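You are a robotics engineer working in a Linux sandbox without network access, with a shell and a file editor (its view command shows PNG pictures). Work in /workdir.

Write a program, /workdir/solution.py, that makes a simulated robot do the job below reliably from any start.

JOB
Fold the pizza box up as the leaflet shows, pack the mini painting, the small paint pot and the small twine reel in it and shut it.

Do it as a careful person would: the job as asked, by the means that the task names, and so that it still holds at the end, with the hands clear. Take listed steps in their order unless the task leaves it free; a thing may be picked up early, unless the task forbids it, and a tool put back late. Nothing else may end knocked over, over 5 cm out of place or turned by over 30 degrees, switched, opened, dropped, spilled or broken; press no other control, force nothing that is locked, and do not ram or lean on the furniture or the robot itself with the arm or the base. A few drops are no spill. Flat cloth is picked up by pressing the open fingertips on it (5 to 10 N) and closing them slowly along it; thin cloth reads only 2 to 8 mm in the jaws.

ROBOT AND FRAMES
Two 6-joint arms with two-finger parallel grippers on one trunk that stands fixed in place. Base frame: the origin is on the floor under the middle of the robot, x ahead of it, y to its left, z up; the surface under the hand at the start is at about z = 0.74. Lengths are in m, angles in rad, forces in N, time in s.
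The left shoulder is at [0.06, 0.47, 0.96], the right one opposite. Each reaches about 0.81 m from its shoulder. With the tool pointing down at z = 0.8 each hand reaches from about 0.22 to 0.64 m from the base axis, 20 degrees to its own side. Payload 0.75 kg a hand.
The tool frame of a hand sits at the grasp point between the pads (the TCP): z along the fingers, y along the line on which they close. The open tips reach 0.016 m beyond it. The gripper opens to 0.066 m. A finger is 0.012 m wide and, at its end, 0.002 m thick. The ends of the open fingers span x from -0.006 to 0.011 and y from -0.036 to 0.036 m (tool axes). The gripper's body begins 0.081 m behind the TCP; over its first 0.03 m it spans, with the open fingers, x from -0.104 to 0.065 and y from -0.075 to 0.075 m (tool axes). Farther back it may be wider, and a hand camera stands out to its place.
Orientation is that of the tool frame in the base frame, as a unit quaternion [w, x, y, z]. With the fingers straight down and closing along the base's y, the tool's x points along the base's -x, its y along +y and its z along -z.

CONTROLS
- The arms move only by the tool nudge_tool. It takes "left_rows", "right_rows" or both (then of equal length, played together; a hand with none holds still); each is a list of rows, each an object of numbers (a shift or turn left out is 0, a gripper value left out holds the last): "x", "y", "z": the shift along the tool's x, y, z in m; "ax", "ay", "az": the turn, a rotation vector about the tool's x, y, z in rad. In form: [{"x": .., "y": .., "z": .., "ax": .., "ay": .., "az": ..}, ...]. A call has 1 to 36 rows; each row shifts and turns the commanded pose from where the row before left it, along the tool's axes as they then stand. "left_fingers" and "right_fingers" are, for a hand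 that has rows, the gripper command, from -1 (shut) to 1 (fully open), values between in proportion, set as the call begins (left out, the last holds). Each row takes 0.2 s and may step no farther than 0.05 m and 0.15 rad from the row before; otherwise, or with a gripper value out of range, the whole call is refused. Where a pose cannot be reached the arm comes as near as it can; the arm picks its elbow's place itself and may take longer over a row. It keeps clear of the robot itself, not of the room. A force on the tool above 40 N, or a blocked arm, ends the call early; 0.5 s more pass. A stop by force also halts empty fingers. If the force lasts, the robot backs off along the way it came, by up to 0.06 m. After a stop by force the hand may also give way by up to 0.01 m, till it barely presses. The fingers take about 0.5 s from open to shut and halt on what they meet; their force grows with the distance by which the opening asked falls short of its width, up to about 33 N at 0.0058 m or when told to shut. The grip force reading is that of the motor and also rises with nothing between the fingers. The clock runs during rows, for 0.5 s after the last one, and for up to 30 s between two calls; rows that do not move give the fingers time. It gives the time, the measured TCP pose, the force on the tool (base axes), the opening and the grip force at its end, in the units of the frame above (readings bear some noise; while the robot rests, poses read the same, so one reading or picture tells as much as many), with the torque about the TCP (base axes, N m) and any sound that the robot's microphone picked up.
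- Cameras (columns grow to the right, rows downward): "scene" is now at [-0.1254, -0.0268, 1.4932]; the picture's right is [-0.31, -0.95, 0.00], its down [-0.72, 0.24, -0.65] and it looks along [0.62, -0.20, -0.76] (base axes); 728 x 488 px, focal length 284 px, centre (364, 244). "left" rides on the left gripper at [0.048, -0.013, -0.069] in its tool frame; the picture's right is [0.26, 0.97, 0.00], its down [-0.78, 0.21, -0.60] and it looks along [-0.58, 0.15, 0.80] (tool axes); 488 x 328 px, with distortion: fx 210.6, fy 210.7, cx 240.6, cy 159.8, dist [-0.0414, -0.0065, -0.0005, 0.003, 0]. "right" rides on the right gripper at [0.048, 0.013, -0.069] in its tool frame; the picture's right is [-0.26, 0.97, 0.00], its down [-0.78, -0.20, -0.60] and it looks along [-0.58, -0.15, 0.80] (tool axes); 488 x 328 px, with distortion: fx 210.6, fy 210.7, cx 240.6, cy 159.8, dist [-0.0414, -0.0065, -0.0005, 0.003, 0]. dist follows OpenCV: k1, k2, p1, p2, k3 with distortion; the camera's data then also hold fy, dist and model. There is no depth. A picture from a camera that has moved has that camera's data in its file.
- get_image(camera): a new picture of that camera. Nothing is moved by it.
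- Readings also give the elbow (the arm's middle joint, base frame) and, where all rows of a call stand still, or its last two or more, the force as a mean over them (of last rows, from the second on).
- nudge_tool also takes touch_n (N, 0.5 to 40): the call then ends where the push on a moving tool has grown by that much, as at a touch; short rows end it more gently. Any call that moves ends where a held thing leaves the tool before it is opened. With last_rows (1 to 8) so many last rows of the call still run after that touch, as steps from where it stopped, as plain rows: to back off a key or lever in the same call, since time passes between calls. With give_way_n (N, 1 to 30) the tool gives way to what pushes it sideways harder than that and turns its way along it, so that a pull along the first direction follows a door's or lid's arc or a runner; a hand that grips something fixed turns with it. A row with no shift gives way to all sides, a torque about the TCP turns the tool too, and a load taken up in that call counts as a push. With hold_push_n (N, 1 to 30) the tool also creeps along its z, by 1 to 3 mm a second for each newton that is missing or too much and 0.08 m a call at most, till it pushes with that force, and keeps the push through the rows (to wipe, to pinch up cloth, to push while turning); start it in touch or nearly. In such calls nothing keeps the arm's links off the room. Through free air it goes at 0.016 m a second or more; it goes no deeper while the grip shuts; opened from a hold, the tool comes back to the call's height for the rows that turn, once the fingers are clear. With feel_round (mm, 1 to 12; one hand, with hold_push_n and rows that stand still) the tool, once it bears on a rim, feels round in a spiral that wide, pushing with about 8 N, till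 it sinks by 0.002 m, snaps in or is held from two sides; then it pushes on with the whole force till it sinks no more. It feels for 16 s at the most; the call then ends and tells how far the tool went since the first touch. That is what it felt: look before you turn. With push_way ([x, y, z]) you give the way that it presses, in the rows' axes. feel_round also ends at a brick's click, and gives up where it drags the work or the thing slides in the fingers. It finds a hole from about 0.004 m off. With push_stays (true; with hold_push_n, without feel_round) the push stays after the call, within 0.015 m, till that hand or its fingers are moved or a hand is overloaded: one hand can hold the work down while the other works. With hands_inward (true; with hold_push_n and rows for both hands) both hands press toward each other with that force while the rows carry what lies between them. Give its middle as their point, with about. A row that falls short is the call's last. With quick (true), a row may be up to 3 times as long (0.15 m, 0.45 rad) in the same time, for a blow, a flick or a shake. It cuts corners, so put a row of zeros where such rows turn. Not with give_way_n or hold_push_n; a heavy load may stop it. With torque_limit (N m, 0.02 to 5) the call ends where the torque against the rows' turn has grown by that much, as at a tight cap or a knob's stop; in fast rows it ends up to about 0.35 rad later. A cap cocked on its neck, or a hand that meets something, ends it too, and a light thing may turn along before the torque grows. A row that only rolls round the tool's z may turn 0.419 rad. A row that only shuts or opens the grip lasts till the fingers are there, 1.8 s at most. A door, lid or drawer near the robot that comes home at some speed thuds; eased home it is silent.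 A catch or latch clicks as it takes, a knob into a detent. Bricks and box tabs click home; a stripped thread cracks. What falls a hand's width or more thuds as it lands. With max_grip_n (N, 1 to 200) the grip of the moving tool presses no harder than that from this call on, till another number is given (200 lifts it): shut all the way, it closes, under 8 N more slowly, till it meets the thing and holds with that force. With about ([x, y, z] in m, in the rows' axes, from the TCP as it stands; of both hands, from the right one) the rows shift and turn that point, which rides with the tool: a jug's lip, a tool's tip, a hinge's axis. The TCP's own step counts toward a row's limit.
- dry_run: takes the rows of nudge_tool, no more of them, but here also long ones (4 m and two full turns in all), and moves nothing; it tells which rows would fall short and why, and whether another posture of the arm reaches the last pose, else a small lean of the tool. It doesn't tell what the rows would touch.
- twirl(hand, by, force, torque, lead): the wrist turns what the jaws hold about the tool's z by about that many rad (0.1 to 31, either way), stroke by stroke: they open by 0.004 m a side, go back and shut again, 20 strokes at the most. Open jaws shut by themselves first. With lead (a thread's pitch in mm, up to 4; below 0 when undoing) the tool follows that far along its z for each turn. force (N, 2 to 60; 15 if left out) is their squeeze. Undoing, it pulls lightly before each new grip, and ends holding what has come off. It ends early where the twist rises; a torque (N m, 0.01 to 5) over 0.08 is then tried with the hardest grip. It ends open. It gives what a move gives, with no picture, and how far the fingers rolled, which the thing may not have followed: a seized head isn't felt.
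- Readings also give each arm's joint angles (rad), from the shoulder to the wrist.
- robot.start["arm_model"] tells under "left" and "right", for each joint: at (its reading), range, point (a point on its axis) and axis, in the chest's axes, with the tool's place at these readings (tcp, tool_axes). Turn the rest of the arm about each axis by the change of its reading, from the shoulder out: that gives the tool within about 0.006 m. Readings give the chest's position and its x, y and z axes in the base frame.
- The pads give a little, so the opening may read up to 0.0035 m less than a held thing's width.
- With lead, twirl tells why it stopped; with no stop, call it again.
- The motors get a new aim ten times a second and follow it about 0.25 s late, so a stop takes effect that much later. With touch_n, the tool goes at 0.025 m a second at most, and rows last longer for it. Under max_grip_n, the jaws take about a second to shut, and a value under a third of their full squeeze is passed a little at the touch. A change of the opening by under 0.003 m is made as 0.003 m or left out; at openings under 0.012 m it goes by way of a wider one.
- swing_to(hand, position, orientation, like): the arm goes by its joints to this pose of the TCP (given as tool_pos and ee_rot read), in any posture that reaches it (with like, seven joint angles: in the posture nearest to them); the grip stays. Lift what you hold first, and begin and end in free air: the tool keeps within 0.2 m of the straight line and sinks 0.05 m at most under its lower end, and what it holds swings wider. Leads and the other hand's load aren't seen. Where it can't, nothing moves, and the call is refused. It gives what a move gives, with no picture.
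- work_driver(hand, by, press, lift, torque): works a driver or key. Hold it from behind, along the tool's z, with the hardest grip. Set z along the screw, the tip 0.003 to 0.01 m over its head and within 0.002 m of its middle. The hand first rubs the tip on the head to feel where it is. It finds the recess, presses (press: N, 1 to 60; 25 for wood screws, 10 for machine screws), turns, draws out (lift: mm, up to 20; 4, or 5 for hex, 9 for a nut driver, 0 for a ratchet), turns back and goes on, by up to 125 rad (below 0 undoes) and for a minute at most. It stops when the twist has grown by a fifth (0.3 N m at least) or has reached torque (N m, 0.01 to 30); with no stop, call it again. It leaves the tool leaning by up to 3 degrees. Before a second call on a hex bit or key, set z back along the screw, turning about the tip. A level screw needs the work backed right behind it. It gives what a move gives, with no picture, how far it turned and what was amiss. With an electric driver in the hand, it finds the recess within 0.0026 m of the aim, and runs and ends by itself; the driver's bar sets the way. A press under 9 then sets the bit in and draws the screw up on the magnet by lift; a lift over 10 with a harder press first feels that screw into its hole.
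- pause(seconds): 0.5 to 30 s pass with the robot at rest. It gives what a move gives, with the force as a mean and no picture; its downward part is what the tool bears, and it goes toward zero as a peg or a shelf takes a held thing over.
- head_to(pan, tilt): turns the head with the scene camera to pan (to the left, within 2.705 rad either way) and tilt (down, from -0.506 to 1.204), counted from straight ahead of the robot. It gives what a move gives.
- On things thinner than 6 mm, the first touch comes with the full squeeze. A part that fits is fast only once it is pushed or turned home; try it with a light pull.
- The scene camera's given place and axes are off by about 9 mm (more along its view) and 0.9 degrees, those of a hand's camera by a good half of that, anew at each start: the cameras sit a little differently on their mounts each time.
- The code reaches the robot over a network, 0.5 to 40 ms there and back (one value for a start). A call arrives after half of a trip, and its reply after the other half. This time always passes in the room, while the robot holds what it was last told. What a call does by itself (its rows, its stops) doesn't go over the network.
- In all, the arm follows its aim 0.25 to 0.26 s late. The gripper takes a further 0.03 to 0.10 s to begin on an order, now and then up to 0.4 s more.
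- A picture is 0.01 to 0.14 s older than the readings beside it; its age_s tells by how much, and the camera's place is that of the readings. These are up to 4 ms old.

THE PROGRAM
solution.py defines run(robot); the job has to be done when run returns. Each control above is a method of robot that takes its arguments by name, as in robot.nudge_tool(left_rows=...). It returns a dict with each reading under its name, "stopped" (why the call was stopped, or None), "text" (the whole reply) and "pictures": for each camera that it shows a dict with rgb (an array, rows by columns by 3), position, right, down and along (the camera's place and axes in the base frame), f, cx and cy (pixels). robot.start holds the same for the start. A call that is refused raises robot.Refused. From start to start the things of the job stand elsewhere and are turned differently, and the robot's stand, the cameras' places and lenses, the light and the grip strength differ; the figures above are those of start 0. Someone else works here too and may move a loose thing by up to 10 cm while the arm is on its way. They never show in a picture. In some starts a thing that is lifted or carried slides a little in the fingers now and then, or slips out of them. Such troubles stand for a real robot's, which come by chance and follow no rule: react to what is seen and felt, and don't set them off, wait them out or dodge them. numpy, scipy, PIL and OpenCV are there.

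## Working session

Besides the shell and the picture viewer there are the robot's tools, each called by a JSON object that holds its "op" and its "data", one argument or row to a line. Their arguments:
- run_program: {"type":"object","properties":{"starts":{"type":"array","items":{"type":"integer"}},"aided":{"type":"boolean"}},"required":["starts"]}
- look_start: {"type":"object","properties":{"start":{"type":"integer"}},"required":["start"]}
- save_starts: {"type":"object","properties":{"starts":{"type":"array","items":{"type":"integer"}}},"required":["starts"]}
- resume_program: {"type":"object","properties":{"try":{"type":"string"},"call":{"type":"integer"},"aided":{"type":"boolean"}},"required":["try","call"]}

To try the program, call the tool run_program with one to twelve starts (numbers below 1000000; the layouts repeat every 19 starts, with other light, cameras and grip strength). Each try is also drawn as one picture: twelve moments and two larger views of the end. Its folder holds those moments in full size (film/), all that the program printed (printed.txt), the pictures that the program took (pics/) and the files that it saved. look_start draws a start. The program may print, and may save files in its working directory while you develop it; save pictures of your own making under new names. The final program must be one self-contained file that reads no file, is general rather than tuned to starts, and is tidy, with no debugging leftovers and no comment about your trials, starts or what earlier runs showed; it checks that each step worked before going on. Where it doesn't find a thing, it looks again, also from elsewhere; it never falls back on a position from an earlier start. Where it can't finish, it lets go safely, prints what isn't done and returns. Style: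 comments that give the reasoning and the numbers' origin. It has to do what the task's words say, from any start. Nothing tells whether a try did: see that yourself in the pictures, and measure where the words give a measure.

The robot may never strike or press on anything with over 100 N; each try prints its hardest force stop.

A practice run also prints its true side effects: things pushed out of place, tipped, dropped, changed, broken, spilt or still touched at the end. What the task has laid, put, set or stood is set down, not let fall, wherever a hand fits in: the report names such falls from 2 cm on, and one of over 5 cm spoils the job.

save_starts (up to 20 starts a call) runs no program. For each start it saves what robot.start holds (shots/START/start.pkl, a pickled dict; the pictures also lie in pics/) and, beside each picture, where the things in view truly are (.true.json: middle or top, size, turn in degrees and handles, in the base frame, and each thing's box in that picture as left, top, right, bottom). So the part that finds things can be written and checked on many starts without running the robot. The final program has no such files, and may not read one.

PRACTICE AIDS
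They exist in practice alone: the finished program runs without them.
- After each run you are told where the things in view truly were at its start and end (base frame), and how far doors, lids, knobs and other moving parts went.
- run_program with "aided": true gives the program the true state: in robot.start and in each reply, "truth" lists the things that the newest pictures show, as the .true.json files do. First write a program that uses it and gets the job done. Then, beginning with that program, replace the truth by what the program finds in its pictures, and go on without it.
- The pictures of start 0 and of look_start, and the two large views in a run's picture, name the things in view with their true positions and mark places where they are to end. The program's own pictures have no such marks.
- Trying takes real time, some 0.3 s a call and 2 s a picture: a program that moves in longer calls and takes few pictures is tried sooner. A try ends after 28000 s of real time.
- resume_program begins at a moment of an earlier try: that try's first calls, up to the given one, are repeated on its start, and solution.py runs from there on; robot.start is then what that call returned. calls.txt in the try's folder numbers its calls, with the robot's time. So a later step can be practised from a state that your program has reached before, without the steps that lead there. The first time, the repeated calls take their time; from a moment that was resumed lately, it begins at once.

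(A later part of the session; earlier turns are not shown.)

{"op": "resume_program", "data": {
  "try": "008_start12",
  "call": 34,
  "aided": true
}}

```text
start 12: the program crashed; ended at 99 s after 23 calls; force stops 1, the hardest at 40 N; side effects: kit box is still touched; kit box left side is still touched; picture: runs/033_start12/film.png
truly, at the start (base frame, m): pizza box middle [0.368, -0.109, 0.741], turned 165.0 degrees; mini painting middle [0.455, 0.193, 0.752], turned -92.0 degrees; pizza box inside top [0.367, -0.11, 0.743], turned 165.0 degrees; small paint pot middle [0.365, 0.197, 0.754], turned -92.0 degrees; small twine reel middle [0.288, 0.199, 0.754], turned -92.0 degrees; pizza box right side middle [0.256, -0.079, 0.741], turned to 0.0 degrees (shut 90.0, open 0.0); pizza box right front ear middle [0.287, 0.039, 0.741], turned to -0.0 degrees (shut 90.0, open 0.0); pizza box front wall middle [0.399, 0.008, 0.741], turned to -0.0 degrees (shut 90.0, open 0.0); pizza box right back ear middle [0.226, -0.196, 0.741], turned to 0.0 degrees (shut 90.0, open 0.0); pizza box wall top middle [0.406, 0.034, 0.741], turned to -0.0 degrees (shut 90.0, open 0.0); pizza box inner wall middle [0.412, 0.06, 0.741], turned to 0.0 degrees (shut 90.0, open 0.0); pizza box back wall middle [0.337, -0.226, 0.741], turned to -0.0 degrees (shut 90.0, open 0.0); pizza box left side middle [0.48, -0.138, 0.741], turned to 0.0 degrees (shut 90.0, open 0.0); pizza box left front ear middle [0.511, -0.02, 0.741], turned to -0.0 degrees (shut 90.0, open 0.0); pizza box left back ear middle [0.449, -0.255, 0.741], turned to 0.0 degrees (shut 90.0, open 0.0); kit tray middle [0.375, 0.196, 0.745], turned -92.0 degrees
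truly, at the end (base frame, m): pizza box middle [0.367, -0.109, 0.741], turned 165.0 degrees; mini painting middle [0.455, 0.193, 0.752], turned -92.0 degrees; pizza box inside top [0.366, -0.11, 0.743], turned 165.0 degrees; small paint pot middle [0.365, 0.197, 0.754], turned -92.0 degrees; small twine reel middle [0.288, 0.199, 0.754], turned -92.0 degrees; pizza box left side middle [0.463, -0.134, 0.764], turned to 70.6 degrees (shut 90.0, open 0.0); pizza box left back ear middle [0.432, -0.25, 0.764], turned to 0.1 degrees (shut 90.0, open 0.0); pizza box left front ear middle [0.494, -0.016, 0.764], turned to -0.0 degrees (shut 90.0, open 0.0); pizza box back wall middle [0.336, -0.226, 0.742], turned to 0.1 degrees (shut 90.0, open 0.0); pizza box front wall middle [0.398, 0.008, 0.742], turned to 0.1 degrees (shut 90.0, open 0.0); pizza box wall top middle [0.405, 0.035, 0.742], turned to -0.0 degrees (shut 90.0, open 0.0); box leaflet middle [0.643, -0.112, 0.873], turned -87.0 degrees; pizza box inner wall middle [0.411, 0.061, 0.742], turned to -0.0 degrees (shut 90.0, open 0.0); pizza box right side middle [0.255, -0.079, 0.742], turned to 0.0 degrees (shut 90.0, open 0.0); pizza box right back ear middle [0.224, -0.195, 0.742], turned to 0.0 degrees (shut 90.0, open 0.0); pizza box right front ear middle [0.286, 0.039, 0.742], turned to 0.1 degrees (shut 90.0, open 0.0)
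truly, parts that move: pizza box right side turns from 90 (shut) to 0 (open) degrees: 0 at the start, 0 to 0 on the way, 0 at the end; pizza box right front ear turns from 90 (shut) to 0 (open) degrees: -0 at the start, -0 to 0.1 on the way, 0.1 at the end; pizza box front wall turns from 90 (shut) to 0 (open) degrees: -0 at the start, -0 to 0.1 on the way, 0.1 at the end; pizza box right back ear turns from 90 (shut) to 0 (open) degrees: 0 at the start, 0 to 0 on the way, 0 at the end; pizza box wall top turns from 90 (shut) to 0 (open) degrees: -0 at the start, -0 to -0 on the way, -0 at the end; pizza box inner wall turns from 90 (shut) to 0 (open) degrees: 0 at the start, 0 to 0 on the way, -0 at the end; pizza box back wall turns from 90 (shut) to 0 (open) degrees: -0 at the start, -0 to 0.2 on the way, 0.1 at the end; pizza box left side turns from 90 (shut) to 0 (open) degrees: 0 at the start, 0 to 70.7 on the way, 70.6 at the end
t-2/59 A [82. -0.  3.] w 58.3 F [ 5.  4. 29.] g 6 wall 0.2 [0.368, -0.109]
t6/57 A [82.  0.  3.] w 57.7 F [12.  8. 25.] g 16 wall 11.0 [0.368, -0.109]
t16/57 A [82.  0.  4.] w 56.7 F [14.  8. 26.] g 13 wall 22.4 [0.368, -0.109]
fS rest 4.4 [ 366. -109.  -15.]
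t-2/59 A [81. -0.  3.] w 58.3 F [ 2.  0. 27.] g 2 wall 4.4 [0.367, -0.109]
t19/57 A [81. -1.  4.] w 55.8 F [12.  8. 21.] g 10 wall 31.0 [0.367, -0.109]
t36/55 A [80. -0.  4.] w 53.3 F [ 4. -2. 30.] g 6 wall 51.1 [0.367, -0.109]
   [56] STOPPED stopped in row 3 (right hand): the force on the tool passed its limit at 40 N (the readings are from after the stop); the commanded pose is now the measured one
t55/52 A [81.  1.  4.] w 50.5 F [1. 4. 2.] g 3 wall 70.6 [0.367, -0.109]
Traceback (most recent call last):
  File "solution.py", line 5, in run
    wall(j,a,(91.7,0),(1,0),47.9,'fS'); state(j,'far'); save(j,'far')
    ~~~~^^^^^^^^^^^^^^^^^^^^^^^^^^^^^^
  File "/workdir/ops.py", line 66, in wall
    p.down(d,-2.6 if k<2 else -2,33 if k==0 else 28,k==0); p.lift((d+L*cosd(r))*MM,steps); p.back(-2); p.up(0.006)
                                                           ~~~~~~^^^^^^^^^^^^^^^^^^^^^^^^
  File "/workdir/ops.py", line 57, in lift
    cmd=a.width-0.006; p.step(t,a.width-0.001,cmd,g,P=P)
                       ~~~~~~^^^^^^^^^^^^^^^^^^^^^^^^^^^
  File "/workdir/ops.py", line 46, in step
    if not ok: raise Stuck('stop')
               ^^^^^^^^^^^^^^^^^^^
core.Stuck: stop
```

```bash
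cd /workdir && ls && wc -l src/*.py *.py && cat ops.py && cat solution.py && cat harness.py
```

```text
__pycache__
bl.py
bl2.py
core.py
dev.py
harness.py
mk.py
ops.py
pics
rig.py
runs
shots
solution.py
src
start0
t1.py
t2.py
t3.py
t4.py
t5.py
t6.py
t7.py
t8.py
tg.py
tk.py
tmp
tr.py
   142 src/a_base.py
   265 src/b_arm.py
   265 src/c_blank.py
    72 src/e_job.py
    67 bl.py
    17 bl2.py
   744 core.py
    73 dev.py
    84 harness.py
     2 mk.py
    81 ops.py
    12 rig.py
     7 solution.py
    45 t1.py
    38 t2.py
    30 t3.py
    25 t4.py
    18 t5.py
    66 t6.py
    14 t7.py
    22 t8.py
     5 tg.py
    16 tk.py
    12 tr.py
  2122 total
from harness import *
def sync_truth(j):
    """dev: box place from the truth"""
    for c in ('scene','right','left'):
        j.robot.get_image(camera=c); T=j.robot.fresh
        if 'pizza box' in T: break
    b=T['pizza box']; yaw=np.radians(b['yaw']-180)
    if 'pizza box lid' in T and 'pizza box front wall' in T and abs(T['pizza box back wall']['now'] if 'pizza box back wall' in T else 0)<2:
        d=np.array(T['pizza box front wall']['pivot'])-T['pizza box lid']['pivot']; yaw=np.arctan2(-d[0],d[1])
    j.place=np.array([*b['centre'][:2],wrap(yaw)]); return j.place*[1000,1000,57.3]
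def line(j,a,tag):
    L=j.robot.last; t=tips(j,a)
    return '%s A %s w %.1f F %s g %.0f'%(tag,t[0].round(),a.width*1e3,np.round(L[a.name+'_contact_force']),L[a.name+'_grip_force'])
def pinch_width(L,d,th,t):
    """opening (mm) at which the outer finger touches a wall at th"""
    w=(L*cosd(th)+d)*cosd(t)+(L*sind(th)-1.5)*sind(t)+1.5*sind(th-t)
    if th-t>85: w=max(w,(d*sind(th)+1.5*(1+cosd(th)))/sind(th-t))
    return w
def pinch_plan(L,d,rest,tmax,upto):
    out=[]
    for th in np.arange(rest+8,upto+0.1,1.0):
        t=np.clip(th-78,0,tmax) if rest<60 else np.clip(th-88,0,tmax)
        if (L*cosd(th)+d)*cosd(t)+(L*sind(th)-1.5)*sind(t)<0: break
        out.append((t,pinch_width(L,d,th,t),th))
    steps=[out[0]]
    for e in out[1:]:
        if e[0]-steps[-1][0]>=16 or steps[-1][1]-e[1]>=8 or e is out[-1]: steps.append(e)
    return steps
class Pinch:
    def __init__(p,j,a,crease,out,L,key,s=1,verbose=True):
        p.__dict__.update(j=j,a=a,crease=crease,out=out,L=L,key=key,s=s,verbose=verbose,t=0,N=24); p.o=D(j,*out,0)
    def R(p,t): return tool_axes(p.o*sind(t)-UP*cosd(t),-p.s*(p.o*cosd(t)+UP*sind(t)))
    def tip(p,w): return TIP+[0,p.s*w/2,0]
    def pose(p,h,t=0): return p.anchor+UP*h-p.R(t)@p.tip(OPEN),p.R(t)
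    def down(p,d,t,N,far=False):
        j,a=p.j,p.a; p.o=D(j,*p.out,0); p.anchor=B(j,*p.crease,3)-p.o*d*MM; p.N=N; p.t=t
        if far: j.travel(a,a.inverse(*p.pose(0.075,t)),OPEN)
        j.move(a,[p.pose(0.006,t)],OPEN,0.012,max_grip_n=200)
        j.play({a:[a.pressing(p.anchor,p.R(t),p.tip(OPEN),-UP*f,a.goal) for f in np.linspace(4,N,4)]})
    def step(p,t,w,cmd,G,P=0,say=True,n=1):
        j,a=p.j,p.a; qs=[]; q=a.goal; w0=a.width; m=int(abs(t-p.t)/8)+1
        for k in range(1,m+1):
            qs.append(a.pressing(p.anchor,p.R(p.t+(t-p.t)*k/m),p.tip(w if abs(w-w0)>0.005 else w0+(w-w0)*k/m),-UP*p.N-p.o*P,q)); q=qs[-1][0]
        ok=j.play({a:qs+qs[-1:]*(n-1)},{a:cmd},max_grip_n=G); p.t=t
        if p.verbose and say: print(line(j,a,'t%d/%.0f'%(t,w*1e3)),'wall',ang(j,p.key,a.name),j.robot.fresh.get('pizza box',{}).get('centre',[0])[:2])
        if not ok: raise Stuck('stop')
    def back(p,to=0):
        t,w=p.t,p.a.width; n=int((OPEN-w)/0.013)+1
        for k in range(1,n+1):
            wk=w+(OPEN-w)*k/n; p.step(t+(to-t)*k/n,wk,wk,12,say=False)
    def up(p,h):
        j,a=p.j,p.a
        j.play({a:[a.pressing(p.anchor,p.R(p.t),p.tip(OPEN),-UP*f,a.goal) for f in (12,2)]+[a.inverse(*p.pose(x,p.t)) for x in np.arange(0.006,h+0.001,0.012)]},max_grip_n=200)
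    def lift(p,expect,steps):
        a=p.a; p.step(p.t,expect,expect-0.007,9,n=2); w=a.width
        for t,P,g in steps:
            cmd=a.width-0.006; p.step(t,a.width-0.001,cmd,g,P=P)
    def fold(p,d,rest,tmax,upto=178):
        for t,w,th in pinch_plan(p.L,d,rest,tmax,upto):
            p.step(t,max(w*MM,p.a.width-0.009),max(0,w*MM-0.001),12,P=2)
        return th
def wall(j,a,crease,out,L,key,s=1,verbose=True,last=True):
    p=Pinch(j,a,crease,out,L,key,s,verbose); r=0
    for k,steps in enumerate((((6,2,15),(16,3,15)),((19,3,12),(36,4,7),(55,4,4)),((19,3,10),(36,4,6),(55,4,4)))):
        d=11 if k<2 else 18
        p.down(d,-2.6 if k<2 else -2,33 if k==0 else 28,k==0); p.lift((d+L*cosd(r))*MM,steps); p.back(-2); p.up(0.006)
        r=ang(j,key,a.name); print(key,'rest',r,sync_truth(j))
    for tmax,upto in ((50,150),(36,178))[:1+last]:
        d=min(L+2,61-L*cosd(r)); p.down(d,0,27); p.fold(d,r,tmax,upto); p.back(); p.up(0.006); r=ang(j,key,a.name); print(key,'d',d,'rest',r,sync_truth(j))
    j.move(a,[p.pose(0.08)])
def shift(j,a,lean,to):
    """clamp the far wall and move the box"""
    def pose(h):
        z=D(j,-sind(lean),0,-cosd(lean)); R=tool_axes(z,D(j,-1,0,0))
        return B(j,91.7,0,1.5)-z*h*MM-R@TIP,R
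    j.travel(a,a.inverse(*pose(75)),0.04); j.move(a,[pose(18)],step=0.012); j.grip(a,0,max_grip_n=20)
    start=j.place.copy(); poses=[]
    for k in np.linspace(0,1,12)[1:]:
        j.place=start+(np.array(to)-start)*k; poses.append(pose(18))
    j.move(a,poses); j.grip(a,0.03,max_grip_n=200); j.move(a,[pose(80)])
    print('moved',sync_truth(j))
import sys; sys.path.insert(0,'/workdir')
from ops import *
def run(robot):
    j=load(robot,'008_start12/ck_cal'); a=j.arms['right']
    wall(j,a,(91.7,0),(1,0),47.9,'fS'); state(j,'far'); save(j,'far')
    shift(j,a,90-ang(j,'fS'),(0.385,-0.17,0)); state(j,'moved'); save(j,'moved')
    wall(j,a,(-91.7,0),(-1,0),47.9,'nS',s=-1,verbose=False); state(j,'near'); save(j,'near')
"""dev helpers: call counting, checkpoints, truth printing"""
import pickle, os, numpy as np, cv2
from core import *
np.set_printoptions(precision=1,suppress=True,linewidth=200)
class Spy:
    def __init__(s,robot,n=0): s.r=robot; s.n=n; s.start=robot.start; s.Refused=robot.Refused; s.truth={t['name']:t for t in robot.start.get('truth',[])}; s.fresh={}; s.pics=[]
    def __getattr__(s,k):
        def f(**kw):
            s.n+=1
            r=getattr(s.r,k)(**kw)
            if k!='get_image': s.last=r
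            if k=='get_image':
                s.fresh={t['name']:t for t in r.get('truth',[])}; s.truth.update(s.fresh)
            if r['stopped']: print('   [%d] STOPPED'%s.n,r['stopped'])
            for l in r['text'].split('\n'):
                if any(w in l.lower() for w in ('sound','click','thud','hear','short','slip','left the')): print('   [%d]'%s.n,l[:200])
            return r
        return f
def save(job,name):
    r=job.robot; job.robot=None
    pickle.dump((r.n,job.__dict__),open(f'ck_{name}.pkl','wb')); job.robot=r
    print('CHECKPOINT',name,'call',r.n)
def load(robot,path,cls=None):
    n,d=pickle.load(open('/workdir/runs/'+path+'.pkl','rb'))
    j=(cls or Job).__new__(cls or Job); j.__dict__.update(d); j.robot=Spy(robot,n)
    for a in j.arms.values(): a.__dict__.setdefault('strain',np.zeros(6))
    return j
SHORT={'left side':'fS','right side':'nS','left front ear':'fFE','right front ear':'nFE','left back ear':'fBE','right back ear':'nBE','front wall':'F','wall top':'T','inner wall':'I','back wall':'B','lid':'L','left lid wing':'fW','right lid wing':'nW','lid flap':'P'}
def state(job,tag='',cam='scene',keep=True):
    r=job.robot.get_image(camera=cam); T=job.robot.fresh
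    s=' '.join('%s=%.0f'%(v,T['pizza box '+k]['now']) for k,v in SHORT.items() if 'pizza box '+k in T and abs(T['pizza box '+k]['now'])>0.9)
    b=T.get('pizza box')
    print(f'[{job.robot.n}]',tag,'|',s,'|',(b['centre'],(b['yaw']+360)%360-180,b['tilt']) if b else '')
    if keep: keep_pic(job,r['pictures'][cam],tag,cam)
    return T
def keep_pic(job,p,tag,cam):
    im=p['rgb'][...,::-1].copy()
    if cam=='scene':
        c=Camera.of(p).project(np.array([job.place[0],job.place[1]-0.05,0.79])); k=p['f']*0.4
        M=np.array([[k/244,0,c[0]-k],[0,k/244,c[1]-k*328/488]])
        im=cv2.warpAffine(im,M,(488,328),flags=cv2.INTER_CUBIC|cv2.WARP_INVERSE_MAP)
    else: im=im[::-1,::-1].copy()
    cv2.putText(im,tag,(4,16),0,0.55,(0,0,255),2)
    job.robot.pics.append(im); P=job.robot.pics[-16:]; w=4 if len(P)>6 else 3
    P=P+[im*0]*(-len(P)%w)
    cv2.imwrite('sheet.png',np.vstack([np.hstack(P[i:i+w]) for i in range(0,len(P),w)]))

def B(j,u,v,h): return rot_z(j.place[2])@np.array([u,v,h])*MM+[j.place[0],j.place[1],TABLE]
def D(j,*d): return rot_z(j.place[2])@np.array(d,float)
def inB(j,p): return rot_z(j.place[2]).T@(p-[j.place[0],j.place[1],TABLE])/MM
def tip_pose(p,R,w=0,s=0): return (p-R@(TIP+[0,s*w/2,0]),R)
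def tips(j,a):
    p,R=a.pose(); return [inB(j,p+R@(TIP+[0,s*a.width/2,0])) for s in (1,-1)]
def rep(j,a,tag=''):
    L=j.robot.last; t=tips(j,a)
    print(f'[{j.robot.n}]',tag,'tips',t[0],t[1],'w %.1f'%(a.width*1e3),'F',rot_z(j.place[2]).T@np.array(L[a.name+'_contact_force']),'grip',L[a.name+'_grip_force'],'dq',(a.aim-a.joints)*1e3)
def observe(j,a,eye,target,tilt=None):
    d=unit(target-eye); h=unit([d[0],d[1],0]); el=np.arcsin(-d[2])
    side=np.cross(UP,h); e=el+0.63
    R=tool_axes(h*np.cos(e)-UP*np.sin(e),side)
    q=a.inverse(eye-R@a.given_camera.t,R)
    j.travel(a,q,OPEN)

_play=Hands.play
def _logged(self,postures,widths=None,**o):
    ok=_play(self,postures,widths,**o); L=self.robot.last
    if ok and 'out of reach' not in L['text'] and 'hold_push_n' not in o and not getattr(self.robot,'lost',0):
        with open('log.txt','a') as f:
            for a in postures: f.write(' '.join(map(str,[a.sign,*a.aim,*a.joints,*L[a.name+'_contact_force'],*L[a.name+'_ft_torque'],*a.heading]))+'\n')
    else: self.robot.lost=1
    return ok

_ga=Spy.__getattr__
Spy.lost=0

def pushing(a,p,R,F,w=0,s=0):
    q=a.inverse(*tip_pose(p,R,w,s))
    return q,(a.jacobian(q,TIP+[0,s*w/2,0]).T@F)/STIFFNESS
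def ang(j,k,cam='scene'):
    inv={v:n for n,v in SHORT.items()}
    for c in (cam,'scene','right','left'):
        j.robot.get_image(camera=c); t=j.robot.fresh.get('pizza box '+inv[k])
        if t: return t['now']
    return np.nan
```

```bash
cd /workdir && cat src/a_base.py src/b_arm.py
```

```text
import itertools

import cv2
import numpy as np
from scipy.ndimage import map_coordinates
from scipy.optimize import least_squares
from scipy.spatial.transform import Rotation

MM = 0.001
TABLE = 0.74                    # height of the table top (given)
CARD = 0.003                    # thickness of the card
HANDS = ("left", "right")
UP = np.array([0.0, 0.0, 1.0])


class Stuck(Exception):
    """A step could not be done; the message says which."""


# ---------------------------------------------------------------- geometry

def unit(v):
    v = np.asarray(v, float)
    return v / (np.linalg.norm(v, axis=-1, keepdims=True) + 1e-12)


def rot(v):
    """Rotation matrix of a rotation vector."""
    return cv2.Rodrigues(np.array(v, float))[0]


def rotvec(R):
    return Rotation.from_matrix(R).as_rotvec()


def rot_z(a):
    c, s = np.cos(a), np.sin(a)
    return np.array([[c, -s, 0], [s, c, 0], [0, 0, 1.0]])


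def rot_y(a):
    c, s = np.cos(a), np.sin(a)
    return np.array([[c, 0, s], [0, 1.0, 0], [-s, 0, c]])


def wrap(a):
    return (a + np.pi) % (2 * np.pi) - np.pi


def sind(a):
    return np.sin(np.radians(a))


def cosd(a):
    return np.cos(np.radians(a))


def tool_axes(along, closing):
    """Orientation of a tool whose fingers point `along` and close on `closing`."""
    z = unit(along)
    y = unit(closing - z * np.dot(closing, z))
    return np.column_stack([np.cross(y, z), y, z])


DOWN = tool_axes(-UP, np.array([0.0, 1.0, 0.0]))


# ---------------------------------------------------------------- cameras

class Camera:
    """Pinhole camera with lens distortion; R's columns are right, down and along."""

    def __init__(self, R, t, lens):
        self.R, self.t, self.lens = R, t, lens

    @staticmethod
    def of(picture):
        axes = np.array([picture["right"], picture["down"], picture["along"]], float).T
        u, _, vt = np.linalg.svd(axes)
        lens = (picture["f"], picture.get("fy", picture["f"]), picture["cx"], picture["cy"],
                *picture.get("dist", np.zeros(5)))
        return Camera(u @ vt, np.array(picture["position"], float), lens)

    def moved(self, x):
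        """The camera shifted by x[:3] and turned by the rotation vector x[3:]."""
        return Camera(rot(x[3:]) @ self.R, self.t + x[:3], self.lens)

    def carried(self, p, R):
        """The camera, given in a frame, as seen from outside that frame (p, R)."""
        return Camera(R @ self.R, p + R @ self.t, self.lens)

    def depth(self, points):
        return (points - self.t) @ self.R[:, 2]

    def project(self, points):
        fx, fy, cx, cy, k1, k2, p1, p2, k3 = self.lens
        q = (np.asarray(points, float) - self.t) @ self.R
        z = np.maximum(q[..., 2], 1e-3)
        x, y = q[..., 0] / z, q[..., 1] / z
        r2 = np.minimum(x * x + y * y, 3.0)     # beyond this the lens polynomial folds back
        g = 1 + r2 * (k1 + r2 * (k2 + r2 * k3))
        return np.stack([fx * (x * g + 2 * p1 * x * y + p2 * (r2 + 2 * x * x)) + cx,
                         fy * (y * g + 2 * p2 * x * y + p1 * (r2 + 2 * y * y)) + cy], -1)

    def rays(self, pixels):
        fx, fy, cx, cy = self.lens[:4]
        K = np.array([[fx, 0, cx], [0, fy, cy], [0, 0, 1.0]])
        pixels = np.asarray(pixels, float).reshape(-1, 1, 2)
        xy = cv2.undistortPoints(pixels, K, np.array(self.lens[4:], float))[:, 0]
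        return np.column_stack([xy, np.ones(len(xy))]) @ self.R.T

    def on_level(self, pixels, z):
        """Where the pixels' rays meet the level plane at height z."""
        d = self.rays(pixels)
        return self.t + d * ((z - self.t[2]) / np.minimum(d[:, 2], -1e-3))[:, None]


def level_view(image, camera, xs, ys, z):
    """The picture resampled on the grid xs (rows) by ys (columns) at height z; NaN off the picture."""
    X, Y = np.meshgrid(xs, ys, indexing="ij")
    at = camera.project(np.stack([X, Y, np.full_like(X, z)], -1)).astype(np.float32)
    return cv2.remap(image.astype(np.float32), at[..., 0], at[..., 1], cv2.INTER_LINEAR,
                     borderMode=cv2.BORDER_CONSTANT, borderValue=(np.nan,) * 3)


def profiles(image, at, tangent, normal, steps):
    """Image values across edges: one row an edge point, averaged over 3 px along the edge."""
    xy = at[:, None] + normal[:, None] * steps[None, :, None]
    return sum(map_coordinates(image, [xy[..., 1] + k * tangent[:, 1:], xy[..., 0] + k * tangent[:, :1]],
                               order=1, mode="nearest") for k in (-1, 0, 1)) / 3


def peaks(score, steps):
    """Place (to a fraction of a step) and height of each row's highest true peak."""
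    inner = score[:, 1:-1]
    is_peak = (inner >= score[:, :-2]) & (inner >= score[:, 2:]) & (score[:, :-2] > 0) & (score[:, 2:] > 0)
    heights = np.where(is_peak, inner, 0)
    i = heights.argmax(1) + 1
    rows = np.arange(len(i))
    a, b, c = score[rows, i - 1], score[rows, i], score[rows, i + 1]
    fraction = np.clip(0.5 * (a - c) / np.minimum(a - 2 * b + c, -1e-9), -1, 1)
    return steps[i] + fraction * (steps[1] - steps[0]), heights[rows, i - 1]


# ---------------------------------------------------------------- the arms

# Link lengths and joint ranges, read off robot.start["arm_model"] with all joints turned to 0.
UPPER_ARM = np.array([0.0595, 0.0, 0.3])
FOREARM = 0.3
WRIST_TO_TCP = 0.1997
JOINT_LOW = np.array([-3.054, -1.815, 0.035, -3.054, -1.832, -3.054])
JOINT_HIGH = np.array([3.054, 1.221, 3.106, 3.054, 2.199, 3.054])
STIFFNESS = np.array([50.0, 290.0, 240.0, 78.0, 45.0, 15.0])   # N m/rad, from pressing on the table
OPEN = 0.066                    # widest opening (given)
TIP = np.array([0.0027, 0.0, 0.017])    # middle of the fingertips in the tool frame

# The three straight edges of a finger's outline in its hand's picture (tool frame, y counted
# from the finger's pad), triangulated from pictures at several openings: the outer edge, the tip
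# and the inner edge.
FINGER_EDGES = np.array([[[14.88, 17.51, -20.0], [7.54, 2.41, 15.86]],
                         [[7.54, 0.10, 15.86], [-2.18, 0.10, 15.89]],
                         [[-2.18, 0.10, 15.89], [-14.98, 3.60, -20.0]]]) * MM


def finger_outline(width):
    """Points on both fingers' outlines, their edges' directions and the fingers' sides."""
    points, directions, sides = [], [], []
    for side in (1, -1):
        mirror = np.array([1, side, 1])
        for (a, b), n in zip(FINGER_EDGES, (10, 6, 10)):
            for s in np.linspace(0.15, 0.85, n):
                points.append((a + (b - a) * s) * mirror + [0, side * width / 2, 0])
                directions.append(unit(b - a) * mirror)
                sides.append(side)
    return np.array(points), np.array(directions), np.array(sides)


class Arm:
    """Kinematics of one arm, with the errors of its readings once they have been measured.

    Joints are counted waist, shoulder, elbow, forearm roll, wrist pitch, tool roll, all
    right-handed (the left arm's readings count its rolls the other way round)."""

    def __init__(self, name, start):
        self.name = name
        self.sign = 1 if name == "right" else -1
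        self.shoulder = np.array([0.06, -0.47 * self.sign, 0.96])
        self.offsets = np.zeros(6)      # true joint angles less their readings
        self.mount = np.zeros(6)        # the camera's true place on the hand less the given one
        self.read(start)
        p, R = self.forward(self.joints)
        seen = Camera.of(start["pictures"][name])
        self.given_camera = Camera(R.T @ seen.R, R.T @ (seen.t - p), seen.lens)
        self.aim = self.joints.copy()   # the joint angles last commanded
        self.goal = self.joints.copy()  # the true joint angles last asked for
        self.heading = np.zeros(6)      # the way each joint last turned
        self.trim = np.zeros(6)         # lag seen beyond what lag() foretells
        self.strain = np.zeros(6)       # what the command adds in order to push

    def read(self, reply):
        j = reply[self.name + "_joint angles"]
        s = self.sign
        self.joints = np.array([s * j[0], j[1], j[3], s * j[4], j[5], s * j[6]])
        # The position is read five times finer than the joints' rounding gives it: use that.
        missing = np.array(reply[self.name + "_tool_pos"]) - self.forward(self.joints)[0]
        self.joints[:3] += np.linalg.lstsq(self.jacobian(self.joints)[:, :3], missing, rcond=0.05)[0]
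        self.width = reply[self.name + "_width"]

    def frames(self, q):
        waist = rot_z(q[0])
        upper = waist @ rot_y(q[1])
        fore = upper @ rot_y(q[2])
        elbow = self.shoulder + upper @ UPPER_ARM
        wrist = elbow + fore[:, 2] * FOREARM
        rolled = fore @ rot_z(q[3])
        hand = rolled @ rot_y(q[4]) @ rot_z(q[5])
        axes = np.array([UP, waist[:, 1], waist[:, 1], fore[:, 2], rolled[:, 1], hand[:, 2]])
        pivots = np.array([self.shoulder, self.shoulder, elbow, wrist, wrist, wrist])
        return wrist + hand[:, 2] * WRIST_TO_TCP, hand, axes, pivots

    def forward(self, q):
        return self.frames(q)[:2]

    def jacobian(self, q, point=np.zeros(3)):
        p, R, axes, pivots = self.frames(q)
        return np.cross(axes, p + R @ point - pivots).T

    def inverse(self, p, R):
        """True joint angles (elbow up, wrist bent down) for a tool pose, or None out of reach."""
        w = p - R[:, 2] * WRIST_TO_TCP - self.shoulder
        a, b = np.linalg.norm(UPPER_ARM), FOREARM
        cosine = (w @ w - a * a - b * b) / (2 * a * b)
        if abs(cosine) >= 1:
            return None
        bend = np.arccos(cosine)
        crank = np.arctan2(UPPER_ARM[0], UPPER_ARM[2])
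        waist = np.arctan2(w[1], w[0])
        shoulder = (np.arctan2(np.hypot(w[0], w[1]), w[2])
                    - np.arctan2(b * np.sin(bend), a + b * np.cos(bend)) - crank)
        elbow = bend + crank
        M = (rot_z(waist) @ rot_y(shoulder + elbow)).T @ R
        return np.array([waist, shoulder, elbow, np.arctan2(M[1, 2], M[0, 2]),
                         np.arccos(np.clip(M[2, 2], -1, 1)), np.arctan2(M[2, 1], -M[2, 0])])

    def ease(self, q):
        """How far (rad) a posture is from the joints' stops, a straight elbow and a straight wrist."""
        if q is None:
            return -1.0
        q = q - self.offsets
        return min((q - JOINT_LOW).min(), (JOINT_HIGH - q).min(), q[2] - 0.45, q[4] - 0.2)

    def pose(self):
        """Where the tool truly is."""
        return self.forward(self.joints + self.offsets)

    def camera(self, joints):
        return self.given_camera.moved(self.mount).carried(*self.forward(joints + self.offsets))

    def lag(self, q, heading):
        """By how much the command has to lead the joints, as measured over a few hundred moves.

        Friction holds each joint back by a fixed angle; shoulder and elbow also sag and rub
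        more the more weight they carry."""
        p, _, _, pivots = self.frames(q)
        out = np.hypot(*(np.array([pivots[2], pivots[3], p]) - self.shoulder)[:, :2].T)
        load = out @ [6.9, 7.8, 3.4]    # N m at the shoulder, from the links' weights
        sag = np.array([0, -0.0028 * load, -0.0053, 0, -0.001, 0])
        rub = np.array([0.0024, 0.0055 + 0.0012 * load, 0.0072, 0.0033, 0.0037, 0.003])
        return sag + rub * heading

    def pressing(self, p, R, point, force, before):
        """The posture that puts the tool's `point` at p, and the strain that pushes with force.

        The force reading includes the joints' friction, up to 25 N of it, and a call ends at
        40 N. So a hand that bears on something gets only half of its lead for friction, on the
        way from the posture `before`, and the push is cut to what keeps the reading at 32 N."""
        q = self.inverse(p - R @ point, R)
        if q is None:
            raise Stuck("the %s arm does not reach" % self.name)
        J = self.jacobian(q, point)
        lead = (self.lag(q, self.new_heading(q - before)) - self.lag(q, 0)) / 2
        read = np.linalg.solve(np.vstack([J, self.frames(q)[2].T]).T, STIFFNESS * lead)[:3]
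        while np.linalg.norm(force + read) > 32:
            force = force * 0.97
        self.predicted = force + read
        return q, J.T @ force / STIFFNESS - lead

    def new_heading(self, turn):
        return np.where(np.abs(turn) > 0.0008, np.sign(turn), self.heading)


def hand_hull(width):
    """Points on the hand's outside (tool frame), from its given size and from side pictures."""
    points = []
    for z, x0, x1, thick in ((16, -2, 8, 2.4), (-2, -9, 11, 10), (-20, -15, 15, 17.5), (-45, -20, 34, 24),
                             (-75, -20, 34, 24)):
        points += [(x, s * (width / MM / 2 + t), z) for x in (x0, x1) for s in (1, -1) for t in (0, thick)]
    points += itertools.product((-22, 22), (-75, -35, 35, 75), (-81, -111))     # rail
    points += itertools.product((-104, -65), (-25, 25), (-81, -135))            # housing at its back
    points += itertools.product((40, 65), (-25, 25), (-58, -85))                # camera
    points += itertools.product((-32, 32), (-32, 32), (-150, -190, -230))       # wrist
    return np.array(points) * MM


def between(start, end, step=0.02, turn=0.1):
    """Poses along a straight move, at most `step` m and `turn` rad apart, without the first."""
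    (p0, R0), (p1, R1) = start, end
    way = rotvec(R1 @ R0.T)
    n = int(max(1, np.ceil(np.linalg.norm(p1 - p0) / step), np.ceil(np.linalg.norm(way) / turn)))
    return [(p0 + (p1 - p0) * i / n, rot(way * i / n) @ R0) for i in range(1, n + 1)]


class Hands:
    """Moves the true tools, by turning wished poses into rows for nudge_tool."""

    def __init__(self, robot):
        self.robot = robot
        self.arms = {name: Arm(name, robot.start) for name in HANDS}
        self.heard = ""

    def note(self, reply):
        for arm in self.arms.values():
            arm.read(reply)
        self.heard += reply["text"]
        return reply

    def shot(self, name):
        picture = self.robot.get_image(camera=name)["pictures"][name]
        arm = self.arms.get(name)
        return Shot(name, picture, arm.joints.copy(), arm.width) if arm else Shot(name, picture)

    def swing(self, arm, p, R):
        """The one move to an absolute pose: afterwards the commanded pose is known exactly."""
        x, y, z, w = Rotation.from_matrix(R).as_quat()
        q = arm.inverse(p, R)
        like = [arm.sign * q[0], q[1], 0.0, q[2], arm.sign * q[3], q[4], arm.sign * q[5]]
        self.note(self.robot.swing_to(hand=arm.name, position=p.tolist(), orientation=[w, x, y, z],
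                                      like=[float(a) for a in like]))
        arm.aim, arm.goal, arm.trim = q, arm.joints + arm.offsets, np.zeros(6)

    def rows(self, arm, postures):
        """Rows that take the true joints through the postures, one list for each posture."""
        p0, R0 = arm.forward(arm.aim)
        groups = []
        for q in postures:
            q, strain = q if isinstance(q, tuple) else (q, np.zeros(6))
            arm.heading = arm.new_heading(q - arm.goal)
            arm.goal = q
            arm.aim = q + strain - arm.offsets + arm.lag(q, arm.heading)
            groups.append([])
            for p, R in between((p0, R0), arm.forward(arm.aim), 0.048, 0.145):
                values = np.r_[R0.T @ (p - p0), rotvec(R0.T @ R)]
                groups[-1].append(dict(zip(("x", "y", "z", "ax", "ay", "az"), values.tolist())))
                p0, R0 = p, R
        return groups

    def play(self, postures, widths=None, **options):
        """Plays {arm: true postures} together, in step; widths are openings set at the start."""
        groups = {arm: self.rows(arm, qs) for arm, qs in postures.items()}
        rows = {arm: [] for arm in groups}
        for together in itertools.zip_longest(*groups.values(), fillvalue=[]):
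            n = max(len(group) for group in together)
            for arm, group in zip(groups, together):
                rows[arm] += group + [{}] * (n - len(group))
        count = len(next(iter(rows.values())))
        fingers = {arm.name + "_fingers": float(np.clip(2 * w / OPEN - 1, -1, 1))
                   for arm, w in (widths or {}).items()}
        for first in range(0, count, 36):
            part = {arm.name + "_rows": r[first:first + 36] for arm, r in rows.items()}
            reply = self.note(self.robot.nudge_tool(**part, **fingers, **options))
            if reply["stopped"]:
                # The command now lies about where the arm stands.
                for arm in groups:
                    arm.aim, arm.goal = arm.joints.copy(), arm.joints + arm.offsets
                    arm.trim, arm.heading, arm.strain = np.zeros((3, 6))
                return False
        return True

    def postures(self, arm, poses, step=0.02, turn=0.1):
        """True postures along straight moves through the poses."""
        path, last = [], arm.forward(arm.goal)
        for pose in poses:
            path += between(last, pose, step, turn)
            last = pose
        postures = [arm.inverse(*pose) for pose in path]
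        if any(q is None for q in postures):
            raise Stuck("the %s arm does not reach" % arm.name)
        return postures

    def move(self, arm, poses, width=None, step=0.02, turn=0.1, **options):
        """Straight moves through the poses, `step` m and `turn` rad a row."""
        widths = None if width is None else {arm: width}
        return self.play({arm: self.postures(arm, poses, step, turn)}, widths, **options)

    def settle(self, arm, within=0.0008, tries=4):
        """Takes out what the hand still lacks of its goal. Only for a hand that touches nothing."""
        goal = arm.goal
        for _ in range(tries):
            if np.linalg.norm(arm.pose()[0] - arm.forward(goal)[0]) < within:
                break
            arm.goal = arm.joints + arm.offsets
            arm.trim = np.clip(arm.aim - arm.joints - arm.lag(goal, arm.heading), -0.012, 0.012)
            self.play({arm: [goal]})

    def grip(self, arm, width, **options):
        """Sets the opening and gives the fingers the second that they may need."""
        return self.play({arm: [arm.goal] * 3}, {arm: width}, **options)
```

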